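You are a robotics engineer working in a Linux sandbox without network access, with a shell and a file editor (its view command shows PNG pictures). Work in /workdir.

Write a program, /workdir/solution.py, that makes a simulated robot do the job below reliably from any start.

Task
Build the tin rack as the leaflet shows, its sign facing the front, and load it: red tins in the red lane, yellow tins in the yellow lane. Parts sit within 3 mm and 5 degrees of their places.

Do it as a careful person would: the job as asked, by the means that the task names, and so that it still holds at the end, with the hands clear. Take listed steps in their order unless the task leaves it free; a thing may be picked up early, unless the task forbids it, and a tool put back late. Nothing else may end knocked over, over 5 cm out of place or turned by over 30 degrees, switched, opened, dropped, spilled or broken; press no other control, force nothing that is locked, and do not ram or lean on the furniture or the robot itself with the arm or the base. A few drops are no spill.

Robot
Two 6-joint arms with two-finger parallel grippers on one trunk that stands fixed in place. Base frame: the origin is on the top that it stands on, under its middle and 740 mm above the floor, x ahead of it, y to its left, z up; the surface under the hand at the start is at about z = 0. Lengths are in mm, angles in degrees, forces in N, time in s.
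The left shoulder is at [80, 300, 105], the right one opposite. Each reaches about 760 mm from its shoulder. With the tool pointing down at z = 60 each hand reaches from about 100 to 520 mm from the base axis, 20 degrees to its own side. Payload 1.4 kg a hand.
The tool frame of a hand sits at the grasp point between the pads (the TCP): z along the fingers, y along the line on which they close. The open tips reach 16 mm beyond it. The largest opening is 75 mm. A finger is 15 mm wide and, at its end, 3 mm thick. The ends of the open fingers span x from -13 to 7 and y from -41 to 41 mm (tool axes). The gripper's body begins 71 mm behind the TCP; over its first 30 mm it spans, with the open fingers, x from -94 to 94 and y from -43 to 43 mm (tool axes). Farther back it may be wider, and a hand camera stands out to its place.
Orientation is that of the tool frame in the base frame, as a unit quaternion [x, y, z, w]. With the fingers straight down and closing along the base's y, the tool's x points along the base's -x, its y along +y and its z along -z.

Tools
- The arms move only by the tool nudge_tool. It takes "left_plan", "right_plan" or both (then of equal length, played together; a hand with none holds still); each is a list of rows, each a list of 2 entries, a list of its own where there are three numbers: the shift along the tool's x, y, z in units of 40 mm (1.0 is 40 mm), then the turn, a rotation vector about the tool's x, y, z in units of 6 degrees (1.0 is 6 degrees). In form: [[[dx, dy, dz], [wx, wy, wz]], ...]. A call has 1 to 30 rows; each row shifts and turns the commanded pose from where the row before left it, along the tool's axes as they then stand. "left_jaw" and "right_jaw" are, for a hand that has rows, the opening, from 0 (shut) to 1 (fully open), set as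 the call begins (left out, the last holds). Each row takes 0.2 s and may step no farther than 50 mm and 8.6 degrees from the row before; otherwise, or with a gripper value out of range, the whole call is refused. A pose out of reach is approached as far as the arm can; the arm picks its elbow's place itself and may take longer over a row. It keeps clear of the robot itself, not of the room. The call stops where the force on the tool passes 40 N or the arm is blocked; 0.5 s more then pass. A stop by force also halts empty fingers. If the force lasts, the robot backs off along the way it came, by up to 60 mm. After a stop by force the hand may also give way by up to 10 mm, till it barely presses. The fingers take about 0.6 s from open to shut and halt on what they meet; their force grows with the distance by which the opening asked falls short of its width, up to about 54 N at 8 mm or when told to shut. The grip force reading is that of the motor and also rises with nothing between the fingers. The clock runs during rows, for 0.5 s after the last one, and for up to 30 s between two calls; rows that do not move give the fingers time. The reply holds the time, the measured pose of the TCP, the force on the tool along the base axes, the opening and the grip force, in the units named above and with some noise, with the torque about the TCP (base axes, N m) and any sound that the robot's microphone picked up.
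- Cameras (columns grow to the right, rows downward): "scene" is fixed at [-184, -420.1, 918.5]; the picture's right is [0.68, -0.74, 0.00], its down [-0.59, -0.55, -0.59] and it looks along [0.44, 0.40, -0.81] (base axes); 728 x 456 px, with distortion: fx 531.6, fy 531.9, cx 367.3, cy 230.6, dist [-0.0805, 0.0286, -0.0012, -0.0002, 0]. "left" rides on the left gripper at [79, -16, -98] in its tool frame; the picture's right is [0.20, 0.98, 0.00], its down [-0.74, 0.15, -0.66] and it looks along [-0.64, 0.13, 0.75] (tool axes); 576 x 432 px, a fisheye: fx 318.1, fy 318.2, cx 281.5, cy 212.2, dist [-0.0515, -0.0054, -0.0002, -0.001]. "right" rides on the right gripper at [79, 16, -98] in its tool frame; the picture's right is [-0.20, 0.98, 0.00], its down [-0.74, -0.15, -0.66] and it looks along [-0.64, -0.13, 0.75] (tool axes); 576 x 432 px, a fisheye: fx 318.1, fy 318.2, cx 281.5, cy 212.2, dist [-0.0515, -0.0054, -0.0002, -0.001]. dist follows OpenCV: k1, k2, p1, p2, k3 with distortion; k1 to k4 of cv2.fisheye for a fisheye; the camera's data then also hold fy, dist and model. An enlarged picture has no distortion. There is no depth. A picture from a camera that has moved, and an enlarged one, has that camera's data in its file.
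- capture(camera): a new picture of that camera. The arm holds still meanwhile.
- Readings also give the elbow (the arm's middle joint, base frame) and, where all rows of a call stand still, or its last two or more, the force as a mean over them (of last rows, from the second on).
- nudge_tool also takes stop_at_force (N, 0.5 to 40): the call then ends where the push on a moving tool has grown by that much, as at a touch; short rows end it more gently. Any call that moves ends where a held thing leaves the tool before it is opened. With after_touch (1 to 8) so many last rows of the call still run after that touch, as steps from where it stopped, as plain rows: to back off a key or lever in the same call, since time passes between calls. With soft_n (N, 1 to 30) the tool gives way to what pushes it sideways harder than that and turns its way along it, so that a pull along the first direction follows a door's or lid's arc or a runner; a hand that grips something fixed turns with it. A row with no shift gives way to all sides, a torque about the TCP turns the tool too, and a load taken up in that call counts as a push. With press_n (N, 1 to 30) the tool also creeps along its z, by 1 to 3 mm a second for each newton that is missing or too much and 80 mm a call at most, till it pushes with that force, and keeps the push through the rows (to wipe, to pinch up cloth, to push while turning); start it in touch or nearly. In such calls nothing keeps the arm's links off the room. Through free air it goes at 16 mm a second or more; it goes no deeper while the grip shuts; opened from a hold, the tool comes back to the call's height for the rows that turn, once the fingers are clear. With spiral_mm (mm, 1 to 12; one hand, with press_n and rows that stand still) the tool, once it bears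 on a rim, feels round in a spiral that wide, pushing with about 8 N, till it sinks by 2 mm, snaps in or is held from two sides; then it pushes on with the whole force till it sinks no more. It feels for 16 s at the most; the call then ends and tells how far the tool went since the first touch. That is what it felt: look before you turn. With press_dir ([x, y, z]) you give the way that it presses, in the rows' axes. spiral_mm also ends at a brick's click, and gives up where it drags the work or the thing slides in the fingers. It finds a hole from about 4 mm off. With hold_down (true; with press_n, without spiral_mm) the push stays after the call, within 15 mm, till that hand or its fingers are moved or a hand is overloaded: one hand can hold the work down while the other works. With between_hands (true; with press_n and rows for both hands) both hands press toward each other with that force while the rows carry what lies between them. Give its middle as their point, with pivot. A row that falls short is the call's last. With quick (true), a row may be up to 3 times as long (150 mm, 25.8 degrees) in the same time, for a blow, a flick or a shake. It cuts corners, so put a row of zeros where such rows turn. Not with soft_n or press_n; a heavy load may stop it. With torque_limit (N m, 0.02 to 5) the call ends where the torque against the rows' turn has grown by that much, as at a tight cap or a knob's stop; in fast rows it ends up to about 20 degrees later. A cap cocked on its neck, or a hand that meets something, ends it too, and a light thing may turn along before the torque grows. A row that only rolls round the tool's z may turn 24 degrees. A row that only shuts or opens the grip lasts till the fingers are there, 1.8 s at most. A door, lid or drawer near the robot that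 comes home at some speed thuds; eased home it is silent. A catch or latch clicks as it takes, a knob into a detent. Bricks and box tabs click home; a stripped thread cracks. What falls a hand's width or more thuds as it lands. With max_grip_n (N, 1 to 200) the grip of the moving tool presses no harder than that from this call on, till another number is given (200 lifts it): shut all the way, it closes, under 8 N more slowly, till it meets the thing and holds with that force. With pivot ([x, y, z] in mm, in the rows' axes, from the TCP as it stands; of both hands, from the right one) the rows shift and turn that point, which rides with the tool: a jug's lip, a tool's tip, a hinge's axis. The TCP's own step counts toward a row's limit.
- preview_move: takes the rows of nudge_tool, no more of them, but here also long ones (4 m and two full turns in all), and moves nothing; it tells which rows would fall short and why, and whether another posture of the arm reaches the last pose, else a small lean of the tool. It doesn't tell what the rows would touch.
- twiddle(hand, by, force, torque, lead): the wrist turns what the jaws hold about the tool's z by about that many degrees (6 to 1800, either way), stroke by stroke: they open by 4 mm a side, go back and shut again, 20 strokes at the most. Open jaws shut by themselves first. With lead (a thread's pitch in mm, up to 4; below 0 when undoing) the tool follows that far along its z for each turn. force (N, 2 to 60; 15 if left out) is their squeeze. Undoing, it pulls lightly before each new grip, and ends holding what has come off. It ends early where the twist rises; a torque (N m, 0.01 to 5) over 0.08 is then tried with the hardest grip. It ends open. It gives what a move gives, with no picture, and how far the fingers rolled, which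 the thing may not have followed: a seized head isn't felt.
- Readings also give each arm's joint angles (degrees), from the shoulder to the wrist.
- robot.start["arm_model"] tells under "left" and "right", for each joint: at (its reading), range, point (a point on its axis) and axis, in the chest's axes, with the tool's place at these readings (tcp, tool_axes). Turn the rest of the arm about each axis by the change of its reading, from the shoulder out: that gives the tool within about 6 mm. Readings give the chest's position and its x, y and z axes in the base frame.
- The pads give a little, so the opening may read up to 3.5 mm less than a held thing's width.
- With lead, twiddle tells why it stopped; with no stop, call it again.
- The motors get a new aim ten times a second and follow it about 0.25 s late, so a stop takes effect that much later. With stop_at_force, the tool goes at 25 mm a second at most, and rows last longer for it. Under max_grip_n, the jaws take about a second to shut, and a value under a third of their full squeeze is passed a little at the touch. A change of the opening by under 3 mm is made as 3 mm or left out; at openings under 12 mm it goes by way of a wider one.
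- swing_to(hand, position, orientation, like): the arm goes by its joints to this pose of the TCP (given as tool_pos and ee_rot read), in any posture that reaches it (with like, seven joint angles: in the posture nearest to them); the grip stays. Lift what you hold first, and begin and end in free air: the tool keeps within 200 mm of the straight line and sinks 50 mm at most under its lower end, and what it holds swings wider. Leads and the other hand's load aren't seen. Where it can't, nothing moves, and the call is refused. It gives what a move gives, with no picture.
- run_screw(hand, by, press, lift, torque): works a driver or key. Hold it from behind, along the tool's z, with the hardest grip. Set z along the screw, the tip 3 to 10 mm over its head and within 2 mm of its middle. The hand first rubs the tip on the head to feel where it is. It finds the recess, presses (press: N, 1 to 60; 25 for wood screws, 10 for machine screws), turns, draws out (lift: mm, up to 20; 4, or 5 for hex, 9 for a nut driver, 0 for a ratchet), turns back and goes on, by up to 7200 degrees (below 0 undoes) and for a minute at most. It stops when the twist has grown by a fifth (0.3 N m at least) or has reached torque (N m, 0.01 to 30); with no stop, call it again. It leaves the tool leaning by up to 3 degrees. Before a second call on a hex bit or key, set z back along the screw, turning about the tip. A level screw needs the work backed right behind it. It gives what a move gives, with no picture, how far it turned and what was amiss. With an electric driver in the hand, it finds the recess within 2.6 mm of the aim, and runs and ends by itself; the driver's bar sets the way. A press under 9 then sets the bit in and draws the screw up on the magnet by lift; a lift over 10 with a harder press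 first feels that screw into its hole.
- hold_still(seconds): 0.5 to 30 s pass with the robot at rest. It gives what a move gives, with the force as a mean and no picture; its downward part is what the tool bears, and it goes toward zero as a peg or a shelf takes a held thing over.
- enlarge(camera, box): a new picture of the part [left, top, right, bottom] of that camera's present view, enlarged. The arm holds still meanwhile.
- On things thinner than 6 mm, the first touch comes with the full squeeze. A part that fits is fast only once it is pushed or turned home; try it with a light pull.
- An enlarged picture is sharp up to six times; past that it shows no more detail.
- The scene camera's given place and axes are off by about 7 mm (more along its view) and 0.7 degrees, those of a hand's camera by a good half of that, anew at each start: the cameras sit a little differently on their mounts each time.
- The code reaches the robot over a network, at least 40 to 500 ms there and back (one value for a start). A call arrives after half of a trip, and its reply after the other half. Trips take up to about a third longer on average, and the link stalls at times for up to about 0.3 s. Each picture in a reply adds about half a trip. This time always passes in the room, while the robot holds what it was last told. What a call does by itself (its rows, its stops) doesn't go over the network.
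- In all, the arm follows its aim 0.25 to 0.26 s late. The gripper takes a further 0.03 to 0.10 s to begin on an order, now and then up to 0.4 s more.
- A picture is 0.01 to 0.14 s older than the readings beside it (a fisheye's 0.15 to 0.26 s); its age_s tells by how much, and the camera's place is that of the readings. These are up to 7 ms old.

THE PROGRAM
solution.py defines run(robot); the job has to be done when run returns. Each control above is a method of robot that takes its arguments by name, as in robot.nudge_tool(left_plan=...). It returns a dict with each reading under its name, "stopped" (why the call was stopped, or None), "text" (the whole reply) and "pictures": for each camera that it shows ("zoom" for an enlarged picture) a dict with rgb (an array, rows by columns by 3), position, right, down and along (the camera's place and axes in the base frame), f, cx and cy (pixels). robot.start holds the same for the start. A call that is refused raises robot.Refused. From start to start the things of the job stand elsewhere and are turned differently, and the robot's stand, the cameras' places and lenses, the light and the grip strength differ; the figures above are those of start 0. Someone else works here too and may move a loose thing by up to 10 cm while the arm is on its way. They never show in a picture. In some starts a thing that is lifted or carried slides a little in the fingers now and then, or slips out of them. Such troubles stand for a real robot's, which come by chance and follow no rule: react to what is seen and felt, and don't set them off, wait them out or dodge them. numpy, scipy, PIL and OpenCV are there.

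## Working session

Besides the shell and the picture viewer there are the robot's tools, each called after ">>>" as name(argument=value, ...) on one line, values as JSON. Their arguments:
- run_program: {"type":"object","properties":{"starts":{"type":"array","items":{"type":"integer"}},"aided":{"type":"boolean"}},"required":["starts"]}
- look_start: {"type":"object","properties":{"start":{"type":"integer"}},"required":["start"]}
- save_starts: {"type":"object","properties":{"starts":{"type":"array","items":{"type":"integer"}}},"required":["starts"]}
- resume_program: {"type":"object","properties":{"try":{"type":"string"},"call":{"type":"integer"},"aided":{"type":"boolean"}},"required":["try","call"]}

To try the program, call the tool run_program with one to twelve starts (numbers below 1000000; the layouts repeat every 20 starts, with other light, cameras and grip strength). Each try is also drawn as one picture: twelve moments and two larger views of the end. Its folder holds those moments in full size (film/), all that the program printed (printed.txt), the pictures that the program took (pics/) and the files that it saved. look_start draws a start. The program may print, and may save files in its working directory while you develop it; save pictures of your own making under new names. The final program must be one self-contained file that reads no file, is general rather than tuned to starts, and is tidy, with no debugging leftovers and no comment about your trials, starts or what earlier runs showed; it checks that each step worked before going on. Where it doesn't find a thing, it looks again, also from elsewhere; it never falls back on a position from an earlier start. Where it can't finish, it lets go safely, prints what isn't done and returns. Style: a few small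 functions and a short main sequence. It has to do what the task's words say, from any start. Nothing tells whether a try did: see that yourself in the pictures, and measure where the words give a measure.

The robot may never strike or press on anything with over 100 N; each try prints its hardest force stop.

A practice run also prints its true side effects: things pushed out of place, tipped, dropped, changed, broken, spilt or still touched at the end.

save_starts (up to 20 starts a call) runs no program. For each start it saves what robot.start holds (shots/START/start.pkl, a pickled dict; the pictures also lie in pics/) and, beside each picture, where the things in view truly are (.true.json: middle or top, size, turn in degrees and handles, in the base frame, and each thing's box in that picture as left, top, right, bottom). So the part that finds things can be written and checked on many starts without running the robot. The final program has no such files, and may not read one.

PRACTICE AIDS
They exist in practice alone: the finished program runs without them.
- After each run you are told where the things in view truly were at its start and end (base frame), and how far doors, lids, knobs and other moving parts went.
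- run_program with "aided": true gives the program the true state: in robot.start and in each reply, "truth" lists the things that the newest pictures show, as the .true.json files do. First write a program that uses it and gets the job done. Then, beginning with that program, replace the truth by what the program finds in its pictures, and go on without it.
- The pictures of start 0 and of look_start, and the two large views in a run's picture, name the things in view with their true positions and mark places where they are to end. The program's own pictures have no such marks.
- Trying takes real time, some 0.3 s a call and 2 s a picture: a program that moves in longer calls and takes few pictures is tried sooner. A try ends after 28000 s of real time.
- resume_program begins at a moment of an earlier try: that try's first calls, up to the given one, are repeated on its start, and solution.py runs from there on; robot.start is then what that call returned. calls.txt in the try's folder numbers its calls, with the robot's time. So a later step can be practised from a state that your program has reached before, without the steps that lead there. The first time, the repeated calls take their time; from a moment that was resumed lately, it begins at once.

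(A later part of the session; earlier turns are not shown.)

```bash
cd /workdir; cat src/d_world.py src/e_arm.py
```

```text
# ---------------------------------------------------------------- what is known of arms and parts

class World:
    """One Kalman filter over the arms' errors and the poses of the parts."""

    def __init__(self, robot):
        self.robot, self.x, self.P, self.parts, self.troubles = robot, np.zeros(0), np.zeros((0, 0)), [], 0
        self.left, self.right = Arm(self, "left"), Arm(self, "right")
        self.arms, self.surroundings = (self.left, self.right), standing_things()

    def unknowns(self, sigmas):
        index = len(self.x) + np.arange(len(sigmas))
        self.x, self.P = np.r_[self.x, np.zeros(len(sigmas))], block_diag(self.P, np.diag(np.square(sigmas)))
        return index

    def forget(self, index, keep, sigmas):
        """Keep only a share of what is known of some unknowns, and add new doubt."""
        keep = np.broadcast_to(keep, len(index))
        self.x[index] *= keep
        self.P[index] *= keep[:, None]
        self.P[:, index] *= keep
        self.P[index, index] += np.square(sigmas)

    def linearise(self, relation, index, x):
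        M = relation(x)
        J = np.zeros((6, len(x)))
        for i in index:
            J[:, i] = vector_of(inv(M) @ relation(x + 0.01 * (np.arange(len(x)) == i))) * 100
        return M, J

    def relation(self, eye, thing):
        return (lambda x: inv(eye.camera(x)) @ thing.pose(x)), np.unique(np.r_[eye.chain(), eye.mount_error, thing.chain()])

    def expect(self, eye, thing):
        """The pose of a thing in a hand camera's frame, and its covariance."""
        M, J = self.linearise(*self.relation(eye, thing), self.x)
        return M, J @ self.P @ J.T + 1e-4 * np.eye(6)

    def learn(self, eye, thing, fit):
        damp = inv(np.eye(6) + fit.information @ FIT_FLOOR)
        H, g, x = damp @ fit.information, damp @ fit.gradient, self.x
        for _ in range(3):
            M, J = self.linearise(*self.relation(eye, thing), x)
            K = self.P @ J.T @ inv(np.eye(6) + H @ J @ self.P @ J.T)
            x = self.x + K @ (g - H @ (vector_of(inv(fit.pose) @ M) - J @ (x - self.x)))
        P = self.P - K @ H @ J @ self.P
        self.x, self.P = x, (P + P.T) / 2

    def blockers(self, eye, thing):
        """The solids that may hide a thing from a camera, in that camera's frame."""
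        to_camera = inv(eye.camera())
        others = [other for other in self.parts + list(self.arms) if other is not thing and other.known]
        margins = [1.5 if other in self.arms else 0.0 if other.shape is BASE else 0.8 for other in others]
        poses = [to_camera @ other.pose() for other in others]
        solids = [(T, planes, m) for other, T, m in zip(others, poses, margins) for planes in other.shape.solids]
        return solids + [(to_camera, planes, 0.0) for planes in limbs(eye.other.side, eye.other.q + eye.other.errors())]

    def measure(self, eye, picture, thing):
        return fit_shape(picture, thing.shape, *self.expect(eye, thing), self.blockers(eye, thing))

    def see(self, eye, picture, thing, least=0.6, doubts=(), sure=0.95):
        """Fit a thing in a picture and learn from it. If it isn't where expected, allow each of the doubts in turn."""
        before = self.P.copy()
        for sigmas in (None,) + tuple(doubts):
            if sigmas is not None:
                thing.doubt(sigmas)
            guess, cov = self.expect(eye, thing)
            fit = self.measure(eye, picture, thing)
            off = vector_of(inv(guess) @ fit.pose)
            if sound(fit, least, sure) and off @ inv(cov + FIT_FLOOR * 9) @ off < 30:
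                self.learn(eye, thing, fit)
                return True
            least = max(least, 0.72)
        self.P = before
        return False


FIT_FLOOR = np.diag([0.1, 0.1, 0.1, 0.04, 0.04, 0.04]) ** 2


class Part:
    """A thing of the job. Its pose is kept relative to what carries it: the table, the base or a hand."""

    def __init__(self, world, shape):
        self.world, self.shape, self.known, self.parent, self.anchor = world, shape, False, None, np.eye(4)
        self.error = world.unknowns(np.ones(6))
        world.parts.append(self)

    def chain(self):
        return np.r_[self.error, self.parent.chain()] if self.parent else self.error

    def pose(self, x=None):
        x = self.world.x if x is None else x
        return (self.parent.pose(x) if self.parent else np.eye(4)) @ self.anchor @ pose_of(x[self.error])

    def put(self, T, sigmas, parent=None):
        """Start afresh from the pose T in the robot's frame."""
        self.known, self.parent, self.anchor = True, parent, inv(parent.pose()) @ T if parent else T
        self.world.forget(self.error, 0, sigmas)

    def doubt(self, sigmas):
        self.world.forget(self.error, 1, sigmas)


class Mishap(Exception):
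    """A step did not go as planned."""


class Arm:
    """An arm with its gripper and camera. Poses are true ones: the joints' errors are allowed for."""
    known = True

    def __init__(self, world, side):
        self.world, self.side, self.q = world, side, None
        self.offset = world.unknowns([1.5, 1.5, 1.5, 1.5, 1.5, 3.5])
        self.play = world.unknowns(PLAY)
        self.mount_error = world.unknowns([2.5, 2.5, 4.5, 0.3, 0.3, 0.3])
        self.note(world.robot.start)
        self.park = self.aim = self.sent = self.q
        self.sag, self.friction, self.way = np.zeros((3, 6))
        self.lens = Picture(world.robot.start["pictures"][side])
        self.mount = inv(tool_at(side, self.q)) @ self.lens.pose

    @property
    def other(self):
        return next(arm for arm in self.world.arms if arm is not self)

    @property
    def load(self):
        return next((part for part in self.world.parts if part.parent is self), None)

    def load_points(self):
        """Points on what the hand holds, in the tool's frame."""
        return apply(inv(self.pose()) @ self.load.pose(), self.load.shape.rim) if self.load else np.zeros((0, 3))

    def note(self, reply):
        T = shift(*reply[self.side + "_tool_pos"])
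        T[:3, :3] = Rot.from_quat(reply[self.side + "_ee_rot"]).as_matrix()
        self.moved_to(T)
        self.opening = reply[self.side + "_finger_gap"]
        self.shape = hand_shape(round(self.opening * 2) / 2)

    def moved_to(self, reading):
        q = joints_for(self.side, reading)[0]
        if self.q is not None:
            travel = np.maximum(abs(q - self.q) - 0.1, 0)
            keep = np.exp(-travel / 15)
            self.world.forget(self.play, keep, np.hypot(PLAY * np.sqrt(1 - keep ** 2), 0.5 * np.minimum(travel, PLAY)))
        self.q = q

    def chain(self):
        return np.r_[self.offset, self.play]

    def errors(self, x=None):
        x = self.world.x if x is None else x
        return x[self.offset] + x[self.play]

    def pose(self, x=None):
        return tool_at(self.side, self.q + self.errors(x))

    def camera(self, x=None):
        x = self.world.x if x is None else x
        return self.pose(x) @ self.mount @ pose_of(x[self.mount_error])

    def joints(self, T):
        """The readings at which the tool truly has the pose T."""
        return joints_for(self.side, T)[0] - self.errors()

    def nearest(self, T):
        """The same; but where the wrist can't bend that far the tool leans outward, and out of reach it comes nearer."""
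        for _ in range(60):
            q = self.joints(T)
            at, outward = shift(*T[:3, 3]), turn(Z, q[0])
            if q[2] < LIMITS[2, 0] + 2:
                T = shift(*-(0.3 + 0.25 * (LIMITS[2, 0] + 2 - q[2])) * outward[:3, 0]) @ T
            elif q[3] > LIMITS[3, 1] - 2.9:
                T = at @ turn(outward[:3, 1], 0.4 * (LIMITS[3, 1] - 3 - q[3])) @ inv(at) @ T
            else:
                break
        return np.clip(q, LIMITS[:, 0] + 2, LIMITS[:, 1] - 2)

    def rows(self, path):
        """The rows that take the command through a list of joint readings."""
        poses = [tool_at(self.side, q) for q in [self.sent] + path]
        steps = [vector_of(inv(a) @ b) for a, b in zip(poses, poses[1:])]
        return [[(v[:3] / 40).tolist(), (v[3:] / 6).tolist()] for v in steps]

    def follow(self, route, opening=None, touching=False):
        """Move by the joints through a list of readings, with the joints' sag and friction made up for."""
        jaw, commands = {} if opening is None else {self.side + "_jaw": opening / 75}, []
        for q in route:
            self.way, self.aim = np.where(abs(q - self.aim) > 0.03, np.sign(q - self.aim), self.way), q
            commands.append(np.clip(q + self.sag + self.friction * self.way, LIMITS[:, 0] + 1, LIMITS[:, 1] - 1))
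        path = self.stations(commands)
        for i in range(0, len(path), 30):
            reply = self.world.robot.nudge_tool(**{self.side + "_plan": self.rows(path[i:i + 30])}, **jaw)
            for arm in self.world.arms:
                arm.note(reply)
            self.sent = path[i:i + 30][-1]
            if reply["stopped"] or abs(self.q + self.sag - self.sent).max() > 6:
                log("SYNC", reply["stopped"], self.sent, self.sag, self.q)
                self.aim, self.sent, self.sag = self.q, self.q, np.zeros(6)
                raise Mishap(reply["stopped"] or "the arm fell short of its aim")
        if not touching:
            self.sag = np.clip(self.sag + 0.7 * (self.aim - self.q), -4, 4)

    def feel_friction(self):
        """Turn all joints a little to and fro and see how far they trail."""
        start, lags = self.aim, []
        for way in (1, -1, 1, -1):
            self.follow([start + 1.5 * way * np.array([1, -1, 1, 1, 1, 1])] * 2, touching=True)
            lags.append((self.aim - self.q) * self.way)
        self.friction = np.clip(0.85 * np.mean(lags, 0), 0, 1)
        log("friction", self.friction)

    def stations(self, route):
        path = [self.sent]
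        for q in route:
            path += stations(self.side, path[-1], q)
        return path[1:]

    def swing(self, route, **options):
        """The same, with a pause at the end to settle."""
        self.follow(route + route[-1:], **options)

    def line(self, T, step=15.0, **options):
        """Move the tool straight to the pose T."""
        here = tool_at(self.side, self.aim + self.errors())
        n = int(np.linalg.norm(T[:3, 3] - here[:3, 3]) / step) + 1
        self.swing([self.nearest(blend(here, T, (i + 1) / n)) for i in range(n)], **options)

    def apart(self, a, b):
        """How far the load's places lie apart at two joint readings; height counts less."""
        off = apply(tool_at(self.side, a), self.load_points()) - apply(tool_at(self.side, b), self.load_points())
        return np.linalg.norm(off * (1, 1, 0.35), axis=1).max()

    def hover(self, goal):
        """Come down on the readings goal, each joint always from the same side, till the load is in place."""
        away = self.nearest(shift(z=10) @ tool_at(self.side, goal + self.errors())) - goal
        away = np.where(abs(away) > abs(RUN_UP), away, np.where(abs(away) > 0.2, np.copysign(RUN_UP, away), RUN_UP))
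        for within in (0.6, 0.8, 1.0, 1.2):
            self.swing([goal + away, goal + away, goal + away / 2, goal])
            log("hover", round(self.apart(self.q, goal), 2), self.q - goal)
            if self.apart(self.q, goal) < within:
                return

    def jaw(self, opening):
        """Open or shut the fingers with the arm at ease where it is."""
        self.aim, self.way = self.q, np.zeros(6)
        self.follow([self.q] * 3, opening, touching=True)

    def snap(self, points=None):
        """A picture; given points, one enlarged round them."""
        robot = self.world.robot
        if points is None:
            picture = Picture(robot.capture(camera=self.side)["pictures"][self.side])
        else:
            size = np.array(self.lens.image.shape[1::-1])
            uv = np.clip(self.lens.project(apply(inv(self.camera()), points)), 0, size)
            half = np.clip(np.ptp(uv, axis=0).max() / 2 + 10, 45, 170)
            middle = np.clip((uv.min(0) + uv.max(0)) / 2, half, size - half)
            picture = Picture(robot.enlarge(camera=self.side, box=np.r_[middle - half, middle + half].tolist())["pictures"]["zoom"])
        self.moved_to(picture.pose @ inv(self.mount))
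        return picture


PLAY = np.array([0.2, 0.25, 0.25, 0.2, 0.15, 0.2])
RUN_UP = np.array([0.8, -0.8, 0.8, 0.8, -1.3, 1.2])


def stations(side, a, b):
    """Joint readings from a (left out) to b, no more than 36 mm and 7.2 degrees apart at the tool."""
    n = 1
    while True:
        path = [a + (b - a) * i / n for i in range(n + 1)]
        poses = [tool_at(side, q) for q in path]
        moves = np.array([vector_of(inv(p) @ q) for p, q in zip(poses, poses[1:])])
        worst = max(np.linalg.norm(moves[:, :3], axis=1).max() / 36, np.linalg.norm(moves[:, 3:], axis=1).max() / 7.2)
        if worst <= 1:
            return path[1:]
        n = int(n * worst) + 1
```

```bash
cd /workdir; cat src/f_plan.py src/g_look.py
```

```text
# ---------------------------------------------------------------- keeping clear

class Obstacles:
    """All that an arm has to keep clear of, as convex solids in the robot's frame."""

    def __init__(self, arm, ignore=(), floor=0.0):
        world = arm.world
        solids = list(world.surroundings)
        if arm.other not in ignore:
            solids += limbs(arm.other.side, arm.other.q + arm.other.errors()) + [hull(apply(arm.other.pose(), arm.other.shape.rim))]
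        for part in world.parts:
            if part.known and part.parent is not arm and part not in ignore:
                to_part = inv(part.pose())
                solids += [planes @ to_part for planes in part.shape.solids]
        self.arm, self.planes, self.floor = arm, np.vstack(solids), floor
        self.starts = np.cumsum([0] + [len(planes) for planes in solids[:-1]])
        self.points = np.vstack([arm.shape.rim, arm.load_points()])

    def gap(self, T, points=None):
        """The least distance to an obstacle with the tool at T; below 0 inside one."""
        points = apply(T, self.points if points is None else points)
        outside = np.maximum.reduceat(self.planes[:, :3] @ points.T + self.planes[:, 3:], self.starts)
        return min(outside.min(), points[:, 2].min() - self.floor)

    def gap_at(self, q):
        return self.gap(tool_at(self.arm.side, q + self.arm.errors()))


def limbs(side, q):
    """Convex solids round an arm's links and its camera."""
    cube, frames = corners(*[(-38, 38)] * 3), links(side, q)
    joints = [T[:3, 3] for T in frames[1:5]] + [apply(frames[-1], (-HAND[0], 0, -140))]
    return [hull(np.vstack([a + cube, b + cube])) for a, b in zip(joints, joints[1:])] + [hull(apply(frames[-1], CAMERA_BOX))]


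def standing_things(leaflet=None):
    """The camera mast, the arms' feet and the leaflet, given by the middle of its foot.

    Till that is known, a slab covers all the parts too.
    """
    x, y, wide = (440, 60, 330) if leaflet is None else (*leaflet, 240)
    solids = [corners((-200, 35), (-60, 60), (0, 900)),
              corners((20, 105), (245, 355), (0, 150)), corners((20, 105), (-355, -245), (0, 150)),
              np.vstack([corners((x, 750), (y - wide, y + wide), [0]), corners((x + 160, 750), (y - wide, y + wide), [280])])]
    if leaflet is None:
        solids.append(corners((100, 700), (-600, 800), (0, 95)))
    return [hull(points) for points in solids]


def routes(arm, goal, clear):
    """Clear ways to the readings goal, the shortest first, through places drawn at random above the direct one."""
    rng, nodes = np.random.default_rng(1), [arm.q, goal]

    @lru_cache(None)
    def passable(i, j):
        return all(map(clear, rng.permutation(np.linspace(nodes[i], nodes[j], int(abs(nodes[j] - nodes[i]).max() / 2.5) + 2))))

    if passable(0, 1):
        yield [goal]
    for size in np.linspace(0.15, 1, 120):
        q = arm.q + (goal - arm.q) * np.clip(rng.uniform(-0.4, 1.4), 0, 1)
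        if rng.random() < 0.5:
            q = arm.nearest(shift(*size * rng.normal([0, 0, 100], 45)) @ tool_at(arm.side, q + arm.errors()))
        else:
            q = np.clip(q + size * rng.normal([0, -35, 20, 0, 0, 0], [6, 12, 22, 18, 8, 5]), LIMITS[:, 0] + 4, LIMITS[:, 1] - 4)
        if clear(q):
            nodes.append(q)
    lengths = cdist(nodes, nodes) + 10
    lengths[0, 1] = 0
    while True:
        before, way = dijkstra(lengths, indices=0, return_predecessors=True)[1], [1]
        while way[0] > 0:
            way.insert(0, before[way[0]])
        if way[0] < 0:
            return
        legs = sorted(zip(way, way[1:]), key=min)
        blocked = next((leg for leg in legs if not passable(*leg)), None)
        if not blocked:
            yield [nodes[i] for i in way[1:]]
        lengths[blocked or (slice(None), way[1])] = 0


def in_reach(arm, route):
    path = arm.stations(route)
    preview = arm.world.robot.preview_move(**{arm.side + "_plan": arm.rows(path[::-(len(path) // 30 + 1)][::-1])})
    if "fall short" in preview["text"]: log("PREVIEW", preview["text"])
    return "fall short" not in preview["text"]


def travel(arm, goal, margin=25.0, **options):
    """Go by the joints to the readings goal, keeping clear by the margin except near both ends."""
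    obstacles = Obstacles(arm)
    ends = [(tool_at(arm.side, q)[:3, 3], max(obstacles.gap_at(q), -3) - 2) for q in (arm.q, goal)]

    def clear(q, share):
        at = tool_at(arm.side, q)[:3, 3]
        return obstacles.gap_at(q) >= min([share * margin] + [gap + share * 0.15 * np.linalg.norm(at - end) for end, gap in ends])

    for share in (1, 0.6, 0.3):
        for route in islice(routes(arm, goal, partial(clear, share=share)), 4):
            if in_reach(arm, route):
                return arm.swing(route, **options)
    raise Mishap("there is no clear way")


def vantages(arm, point, distance, bearing, steep, spread=20.0, margin=30.0, aside=0.0):
    """Costs and joint readings, best first, from which the camera has the point in the free upper half of its picture."""
    rng, obstacles, options = np.random.default_rng(0), Obstacles(arm), []
    for _ in range(2000):
        slant, reach = rng.uniform(5, 65), distance * rng.uniform(0.7, 1.2)
        sight = shift(*point) @ turn(Z, bearing + rng.uniform(-spread, spread)) @ turn(Y, 180 - slant) @ turn(Z, rng.uniform(0, 180))
        T = sight @ shift(z=-reach) @ turn(Y, rng.uniform(-aside, aside)) @ turn(X, -VIEW_ABOVE_AXIS) @ inv(arm.mount)
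        q = arm.joints(T)
        if room_of(q) > 6 and np.linalg.norm(T[:2, 3] - SHOULDER[arm.side][:2]) > 190:
            cost = abs(slant - steep) / 30 + 3 * abs(reach / distance - 1) + np.linalg.norm(q - arm.q) / 200 + abs(q[4]) / 100
            options.append((cost, T, q))
    options.sort(key=lambda option: option[0])
    return ((cost, q) for cost, T, q in options if obstacles.gap(T) > margin)


VIEW_ABOVE_AXIS = 19.0


# ---------------------------------------------------------------- finding things

FROM_ABOVE = {BASE: ([(0, 200, 244)], TOP), KIT: ([(-69, 196, 12), (-23, 196, 12)], 38), RAMP: ([(0, 152, 36)], 24),
              TINS["red"]: ([(0, 64, 52)], 42), TINS["yellow"]: ([(0, 64, 52)], 42)}
LEVELS = {RAMP: 4, TINS["red"]: 36, TINS["yellow"]: 36}
DOUBTS = {RAMP: (7, 7, 5, 3, 3, 5), TINS["red"]: (7, 7, 1, 0.01, 0.5, 5), TINS["yellow"]: (7, 7, 1, 0.01, 0.5, 5)}
ON_TABLE, NUDGED = (8, 8, 0.2, 0.05, 0.05, 4), ((6, 6, 3, 3, 3, 5),)
TABLE_VIEWS = [(330, -200), (300, -380), (500, -330), (220, -150), (300, 60), (300, 300)]


def look_at(arm, point, distance, swing=0.0, steep=15.0):
    bearing = own_bearing(arm, point) + swing
    for spread, margin, share in ((20, 40, 1), (35, 25, 0.9), (70, 25, 0.8), (180, 20, 0.7)):
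        for _, q in vantages(arm, point, share * distance, bearing, steep, spread, margin):
            return travel(arm, q, opening=75)
    raise Mishap("no view of that place")


def own_bearing(arm, point):
    return np.degrees(np.arctan2(*(point - SHOULDER[arm.side])[1::-1]))


def locate(arm, picture, part, guesses, sigmas):
    """Take the best fit from some guesses for the part's pose, if it is a good one."""
    world, best, before = arm.world, None, (part.parent, part.anchor, arm.world.x.copy(), arm.world.P.copy())
    for guess in guesses:
        part.put(guess, sigmas)
        fit = world.measure(arm, picture, part)
        best = max(best or (fit, guess), (fit, guess), key=lambda option: merit(option[0]))
    part.known = sound(best[0], 0.68) and best[0].cover > 0.75
    if part.known:
        part.put(best[1], np.multiply(sigmas, (5, 5, 1, 1, 1, 3)))
        world.learn(arm, part, best[0])
    else:
        part.parent, part.anchor, world.x, world.P = before
    return part.known


def spot(arm, picture, parts):
    """Find in one picture as many as show of some like parts that aren't known yet."""
    world, shape = arm.world, parts[0].shape
    level = LEVELS.get(shape, 0)
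    for T in sightings(picture, arm.camera(), world.blockers(arm, None), shape.colour, *FROM_ABOVE[shape]):
        missing = [part for part in parts if not part.known]
        taken = [part for part in world.parts if part.known and part.shape is shape]
        if missing and all(np.linalg.norm((part.pose() - T)[:2, 3]) > 30 for part in taken):
            middle = shift(y=-np.mean([patch[0] for patch in FROM_ABOVE[shape][0]]), z=level)
            guesses = [T @ inv(middle) @ shift(z=level) @ turn(Z, yaw) @ middle for yaw in (0, 180)]
            locate(arm, picture, missing[0], guesses, DOUBTS.get(shape, ON_TABLE))


def views(world, places, arm=None):
    """Pictures of the places from above, then again from other sides, each with the arm that took it."""
    for swing, place in product((0, 50, -50), places):
        point = np.array([*place, 20.0])
        eye = arm or min((one for one in world.arms if not one.load), key=lambda one: np.linalg.norm(point - SHOULDER[one.side]))
        with suppress(Mishap):
            make_way(eye.other, point)
            look_at(eye, point, 400, swing)
            yield eye, eye.snap()


def search(arm, groups, places):
    """Look round till all parts of the groups are found."""
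    for _, picture in views(arm.world, places, arm):
        for parts in groups:
            if not all(part.known for part in parts):
                spot(arm, picture, parts)
        missing = {part.shape.name for parts in groups for part in parts if not part.known}
        if not missing:
            return
    raise Mishap("not all the parts are found")


def study(arm, part, swings, distance=340.0):
    """Look at a part from several sides, which also tells the arm's errors."""
    for swing in swings:
        with suppress(Mishap):
            make_way(arm.other, part.pose()[:3, 3])
            look_at(arm, part.pose()[:3, 3], distance, swing, 28)
            arm.world.see(arm, arm.snap(), part)


def make_way(arm, *points):
    """Take an arm out to its own side, if it is near one of the points."""
    side = np.sign(SHOULDER[arm.side][1])
    out = max([300] + [side * point[1] + 230 for point in points])
    if side * arm.pose()[1, 3] < out - 20:
        travel(arm, arm.nearest(shift(340, side * out, 170) @ DOWN))


def find_again(part):
    """Look for a part that has gone missing: where it was last, then all over the table."""
    world, last = part.world, part.pose()[:2, 3]
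    places = [last] + sorted(np.array(TABLE_VIEWS), key=lambda place: np.linalg.norm(place - last))[:5]
    for i, (eye, picture) in enumerate(views(world, places)):
        upright = part.shape is BASE or part.parent is world.kit
        part.known = i % len(places) == 0 and world.see(eye, picture, part, 0.7, (ON_TABLE,) if upright else NUDGED)
        if not part.known and part.shape in FROM_ABOVE:
            spot(eye, picture, [part])
        if part.known:
            return
    raise Mishap(f"the {part.shape.name} can't be found")


def survey(world):
    """Find the base and all the parts."""
    left, right = world.arms
    for arm in world.arms:
        world.see(arm, arm.lens, arm)
        arm.line(arm.pose() @ shift(60, 0, -35), 30)
        arm.feel_friction()
    base, kit = Part(world, BASE), Part(world, KIT)
    world.base, world.kit = base, kit
    search(left, [[base]], [(320, 60), (330, -10), (330, 130)])
    study(left, base, (40, -40))
    search(left, [[kit]], [(x, base.pose()[1, 3] + y) for x, y in ((330, 290), (290, 260), (370, 320))])
    study(left, kit, (45,), 380)
    kit.shape, plates = BARE_BOARD, [Part(world, shape) for shape, _ in PLATES]
    for plate, (_, y) in zip(plates, PLATES):
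        plate.put(kit.pose() @ shift(0, y, BOARD), (0.7, 0.3, 0.1, 0.3, 0.05, 0.2), kit)
    study(right, base, (0, -40, 40))
    ramps, reds, yellows = ([Part(world, shape) for _ in range(n)] for shape, n in ((RAMP, 2), (TINS["red"], 3), (TINS["yellow"], 3)))
    search(right, [reds, yellows, ramps], TABLE_VIEWS[:4])
    basket = apply(kit.pose(), corners((-200, 200), (165, 450), (0, 100)))
    behind = max([450, base.pose()[0, 3] + 130] + [tin.pose()[0, 3] + 50 for tin in reds])
    world.surroundings = standing_things((behind, base.pose()[1, 3])) + [hull(basket)]
    return ramps, plates[3:], plates[1:3], plates[0], reds, yellows
```

```bash
cd /workdir; cat src/h_grip.py
```

```text
# ---------------------------------------------------------------- taking and placing

Handling = namedtuple("Handling", "offsets tips entry slack twins")
UPRIGHT, TURNED = [np.eye(4)], [np.eye(4), turn(Z, 180)]
LEANING = [shift(z=17) @ turn(X, lean) @ shift(z=abs(lean) / 4 - 17) for lean in (0, -8, 8, -16, 16)]
ROLLED = [turn(Z, yaw) @ turn(X, roll) for yaw in (0, 180) for roll in range(-30, 31, 10)]
HANDLING = {WALL: Handling((5, -10, 20), 25, 8, 4, UPRIGHT), RAMP: Handling((12, 25, 0), 8.5, 5, 3, LEANING),
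            BAR: Handling((-36, -26, -16, 16, 26, 36), 15, 28, 5, TURNED),
            SIGN: Handling((-36, -26, -16, 16, 26, 36), 15, 8, 4, UPRIGHT),
            **{tin: Handling((0, -6, 6, -12, 12), -17, 45, 14, ROLLED) for tin in TINS.values()}}
SLID = (5, 0, 10, 0, 4, 0), (10, 0, 15, 0, 20, 0)
PECKS = [(0, 0)] + [(1.5 * size * x, size * y) for size in (1, 2) for x, y in ((1, 1), (-1, -1), (1, -1), (-1, 1))]
Seat = namedtuple("Seat", "pose cost snug")
Grip = namedtuple("Grip", "ease arm twin tool seat")


def ease_of(obstacles, T, points, rise):
    """From 0 (just possible) to 1, how well the tool can be at T, rise from there and move along its fingers."""
    room = lambda U: room_of(obstacles.arm.joints(U))
    free = (min(room(T), room(shift(z=rise) @ T), room(T @ shift(z=-55)) + 15) - 3) / 8
    return free if free < 0 else min(free, (min(obstacles.gap(T @ shift(z=-back), points) for back in (0, 20)) - 0.5) / 4, 1)


def first(option):
    return option[0]


def best_seat(obstacles, part, tool, seats):
    """How easy the easiest of the seats is with the tool at this pose on the part, and that seat."""
    points, base = hand_shape(part.shape.thickness + 5).rim, part.world.base.pose()
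    return max(((ease_of(obstacles, base @ seat.pose @ tool, points, HANDLING[part.shape].entry + 7) - seat.cost, seat)
                for seat in seats), key=first)


def grips(arm, part, seats):
    """Merits and grips that suit both where the part is and one of its seats."""
    how, points = HANDLING[part.shape], hand_shape(part.shape.thickness + 18).rim
    here, there = Obstacles(arm, [arm.other]), Obstacles(arm, [arm.other, part])
    for x, tilt, side in product(how.offsets, range(-50, 51, 5), (0, 180)):
        height = how.tips + 16 * np.cos(np.radians(tilt)) + (how.tips > 0) * 7 * abs(np.sin(np.radians(tilt)))
        tool = shift(x, 0, height) @ turn(Z, side) @ DOWN @ turn(Y, tilt)
        ease, twin = max(((ease_of(here, part.pose() @ twin @ tool, points, 12) - abs(twin[1, 2]) * (2 if part.shape is RAMP else 0.5), twin)
                          for twin in how.twins), key=first)
        if ease > -0.5:
            other, seat = best_seat(there, part, tool, seats)
            cost = abs(tilt) / 100 + abs(x - max(how.offsets[0], 0)) / 100
            yield min(ease, other) + 0.2 * (ease + other) - cost, Grip(min(ease, other), arm, twin, tool, seat)


def choose_grip(arm, part, seats):
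    """The best grip of this arm or, where that is poor, of the other one."""
    options = list(grips(arm, part, seats))
    if not options or max(options, key=first)[1].ease < 0.2:
        options += [(merit - 0.2, grip) for merit, grip in grips(arm.other, part, seats)]
    grip = max(options, key=first, default=(0, None))[1]
    if grip is None or grip.ease < -0.5:
        raise Mishap(f"there is no way to grip the {part.shape.name}")
    log("grip", part.shape.name, round(grip.ease, 2), grip.tool[:3, 3], grip.tool[:3, 2], grip.twin[1, :3], vector_of(grip.seat.pose), grip.arm.side)
    return grip


def check_grip(arm, part):
    """The fingers' opening tells whether the part is still between them."""
    if abs(arm.opening + 1 - part.shape.thickness) > 2.6 or arm.opening < 0.8:
        if part.parent is arm:
            part.put(part.pose(), np.ones(6))
        part.known = False
        arm.jaw(min(part.shape.thickness + 22, 73))
        raise Mishap(f"the {part.shape.name} is not between the fingers")


def release(arm, opening):
    arm.jaw(opening)
    arm.line(arm.pose() @ shift(z=-55))


def pick(part, grip, lift=50):
    """Take the part, looking on the way in that it is still there, and lift it clear."""
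    world, arm = part.world, grip.arm
    goal = lambda back: part.pose() @ grip.twin @ grip.tool @ shift(z=-back)
    travel(arm, arm.nearest(goal(60)), opening=min(part.shape.thickness + 22, 73))
    in_rails = part.parent is world.kit
    part.doubt((1.5, 1.5, 0.5, 0, 0, 0.5))
    for back, least in ((22, 0.6), (0, 0.5)):
        picture = arm.snap()
        if not (world.see(arm, picture, part, least, () if in_rails else NUDGED) or world.see(arm, picture, part, sure=0.8)):
            part.known = False
            raise Mishap(f"the {part.shape.name} is not where it was")
        arm.line(goal(back), 12)
    arm.jaw(0)
    check_grip(arm, part)
    start, off = arm.pose(), vector_of(inv(goal(0)) @ arm.pose()) * (1, 0, 1, 0, 1, 0)
    if in_rails:
        arm.line(shift(z=22) @ start, 12, touching=True)
        log("rise", (arm.pose() - start)[:3, 3])
        if arm.pose()[2, 3] < start[2, 3] + 12:
            arm.line(start, 12, touching=True)
            release(arm, part.shape.thickness + 16)
            world.kit.doubt(ON_TABLE)
            part.known = False
            raise Mishap(f"the {part.shape.name} sticks in its rails")
    part.put(arm.pose() @ inv(grip.tool @ pose_of(off)), (2, 0.6, 2, 0.7, 1.5, 0.7), arm)
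    arm.line(shift(z=lift) @ start, 12)
    check_grip(arm, part)


def blur_of(lens, camera, shape, T, solids):
    """How unsure, in mm, a picture from that camera pose would leave a shape at T."""
    M = inv(camera) @ T
    edges = seen_edges(lens, shape, M, [(inv(camera) @ U, planes, margin) for U, planes, margin in solids if planes is not shape.solids[0]])
    J = edge_motion(lens, M, edges)[3] * np.linalg.norm(M[:3, 3]) / 300 if len(edges) else np.zeros((0, 6))
    return np.sqrt(np.diag(inv(J.T @ J + 0.1 * np.eye(6))) @ (1, 1, 1, 1, 1, 1))


def watch(part, grip):
    """Bring the free hand out of the way, to where its camera will best see the rack and the part over its seat."""
    world, arm, eye, base = part.world, grip.arm, grip.arm.other, part.world.base.pose()
    T, tool = shift(z=HANDLING[part.shape].entry / 2) @ base @ grip.seat.pose, grip.tool
    if part.shape.round:
        return make_way(eye, T[:3, 3], part.pose()[:3, 3])
    hand = hand_shape(part.shape.thickness)
    solids = [(other.pose(), planes, 0.0) for other in world.parts if other.known and other is not part for planes in other.shape.solids]
    solids += [(T @ tool, planes, 1.5) for planes in hand.solids]
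    working = limbs(arm.side, joints_for(arm.side, T @ tool)[0])
    solids += [(np.eye(4), planes, 0.0) for planes in working]
    ends = [np.vstack([apply(shift(z=z) @ U @ tool, hand.rim) for z in (0, 70)]) for U in (T, part.pose() @ grip.twin)]
    busy, berth = [hull(np.vstack(ends))] + [hull(points) for points in ends] + working, 60 + 20 * min(world.troubles, 3)

    def cost(q):
        pose = tool_at(eye.side, q + eye.errors())
        gaps = [(apply(pose, eye.shape.rim) @ planes[:, :3].T + planes[:, 3]).max(1).min() for planes in busy]
        if min(gaps[1:]) < berth:
            return 99 + berth - min(gaps[1:])
        fingers = [(pose, planes, 1.5) for planes in hand_shape(75).solids]
        blur = sum(blur_of(eye.lens, pose @ eye.mount, shape, U, solids + fingers) for shape, U in ((part.shape, T), (BASE, base)))
        stale = world.troubles > 0 and np.linalg.norm((pose @ eye.mount - eye.camera())[:3, 3]) < 80
        return np.log(blur) + max(0, 100 - gaps[0]) / 40 + 0.5 * stale

    point = apply(base, (0, 0, 45))
    options = [(cost(eye.q) - 0.15, eye.q)]
    for good, distance, aside in ((0.9, 390, 10), (3, 420, 28), (4, 480, 28)):
        if min(options, key=first)[0] > good:
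            views = list(vantages(eye, point, distance, own_bearing(eye, point), 45, 55, 40, aside))
            options += [(cost(q) + extra / 10, q) for extra, q in views[::len(views) // 70 + 1]]
    best = min(options, key=first)
    log("watch", round(np.exp(best[0]), 2), best[1])
    if best[1] is not eye.q:
        travel(eye, best[1], opening=75)


def built(world, *shapes):
    return [part for part in world.parts if part.shape in shapes and part.parent is world.base]


def overlook(eye, part, own=False):
    """A picture of the rack and a part, by the hand that handles it or the watching one. It tells where the rack is."""
    world, base = eye.world, eye.world.base
    picture = eye.snap(None if own else np.vstack([apply(thing.pose(), thing.shape.rim) for thing in (base, part)]))
    marks = built(world, WALL, BAR) if part.shape.round else built(world, WALL) if part.shape is BAR else []
    seen = [world.see(eye, picture, base, 0.75) if own else world.see(eye, picture, base, doubts=((3, 3, 0, 0, 0, 2),))]
    seen += [world.see(eye, picture, mark, 0.7) for mark in marks]
    if not any(seen) and own == part.shape.round:
        base.known = False
        raise Mishap("the rack is not where it was")
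    return picture


def behold(arm, part, doubts, both=False):
    """Measure a part against the rack: a tin by the arm's own camera, other parts by the other arm's first."""
    seen = False
    for eye in (arm,) if part.shape.round else (arm.other, arm):
        if both or not seen:
            seen = arm.world.see(eye, overlook(eye, part, eye is arm), part, doubts=() if seen else doubts) or seen
    return seen


def check_held(arm, part, both=False):
    check_grip(arm, part)
    part.doubt((1, 0, 1, 0, 0.7, 0))
    if not behold(arm, part, SLID, both):
        raise Mishap(f"the {part.shape.name} in the hand can't be made out")


def target(part, seat):
    """The seat's pose in the robot's frame; that of a bar or a tin is moved over as far as the walls lean."""
    base = part.world.base.pose()
    tops = [apply(inv(base) @ wall.pose(), (seat.pose[1, 3] - WALL_Y, 0, LOW))[0] for wall in built(part.world, WALL)]
    lean = np.mean(tops) if part.shape is BAR else np.median(tops) if part.shape.round else 0
    return base @ shift(lean) @ seat.pose


def misfit(part, T):
    """How far any point of the part is from where it would be at the pose T: across, and upward."""
    off = apply(part.pose(), part.shape.rim) - apply(T, part.shape.rim)
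    return np.linalg.norm(off[:, :2], axis=1).max(), off[:, 2].max()


def way_down(arm, part, seat, offset=(0, 0), clearance=6):
    """Joint readings that lower the held part from over its seat to a little below it."""
    tool, top = inv(part.pose()) @ arm.pose(), HANDLING[part.shape].entry + clearance
    T = target(part, seat) @ shift(*offset) @ tool
    return [arm.nearest(shift(z=height) @ T) for height in np.linspace(top, -3, round(top / 4) + 2)]


def line_up(arm, part, seat, offset):
    """Hover with the part just over its seat till the cameras agree. Gives the way down from there."""
    way = way_down(arm, part, seat, offset)
    for _ in range(3):
        arm.hover(way[0])
        check_held(arm, part, both=True)
        better = way_down(arm, part, seat, offset)
        change = arm.apart(arm.q, better[0])
        log("change", round(change, 2))
        if change < 0.9 and arm.apart(way[0], better[0]) < 1.2:
            return way
        way = better
        if change < 3:
            break
    arm.hover(way[0])
    return way


def lower(arm, way):
    """Go down by stages, and stop where the readings show that the load is caught."""
    for i in range(1, len(way), 4):
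        arm.swing(way[i:i + 4], touching=True)
        if (tool_at(arm.side, arm.q) - tool_at(arm.side, arm.aim))[2, 3] > 5:
            return


def let_go(arm, part):
    part.put(part.pose(), (1.5, 1.5, 1.5, 1, 1, 0.7), None if part.shape is BASE else arm.world.base)
    release(arm, part.shape.thickness + (7 if part.shape.round else 10))


def insert(arm, part, seat):
    """Try the seat, each time a little to another side, till the part is seen to be in."""
    slack = HANDLING[part.shape].slack
    for offset in PECKS:
        if best_seat(Obstacles(arm, [arm.other]), part, inv(part.pose()) @ arm.pose(), [seat])[0] + seat.cost < -0.8:
            raise Mishap(f"the {part.shape.name} has turned in the fingers")
        for wall in built(arm.world, WALL):
            wall.doubt((0, 0, 0, 0.4, 0, 0))
        way = line_up(arm, part, seat, offset)
        log("entry", offset, vector_of(inv(shift(z=HANDLING[part.shape].entry) @ target(part, seat)) @ part.pose()), "lean", (inv(arm.world.base.pose() @ seat.pose) @ target(part, seat))[0, 3].round(1))
        lower(arm, way)
        log("felt", vector_of(inv(target(part, seat)) @ part.pose()), round(misfit(part, target(part, seat))[1], 1))
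        arm.world.base.doubt((0.5, 0.5, 0, 0, 0, 0.2))
        if misfit(part, target(part, seat))[1] < slack + 2:
            check_held(arm, part)
            log("seen", vector_of(inv(target(part, seat)) @ part.pose()), round(misfit(part, target(part, seat))[1], 1))
            if misfit(part, target(part, seat))[1] < slack:
                return
    raise Mishap(f"the {part.shape.name} doesn't go in")


def place(arm, part, seat):
    """Carry the held part to its seat, put it in and let go."""
    travel(arm, way_down(arm, part, seat, clearance=25)[0], 35)
    check_held(arm, part)
    if seat.snug:
        insert(arm, part, seat)
    else:
        arm.swing(way_down(arm, part, seat)[:-1], touching=True)
    let_go(arm, part)
```

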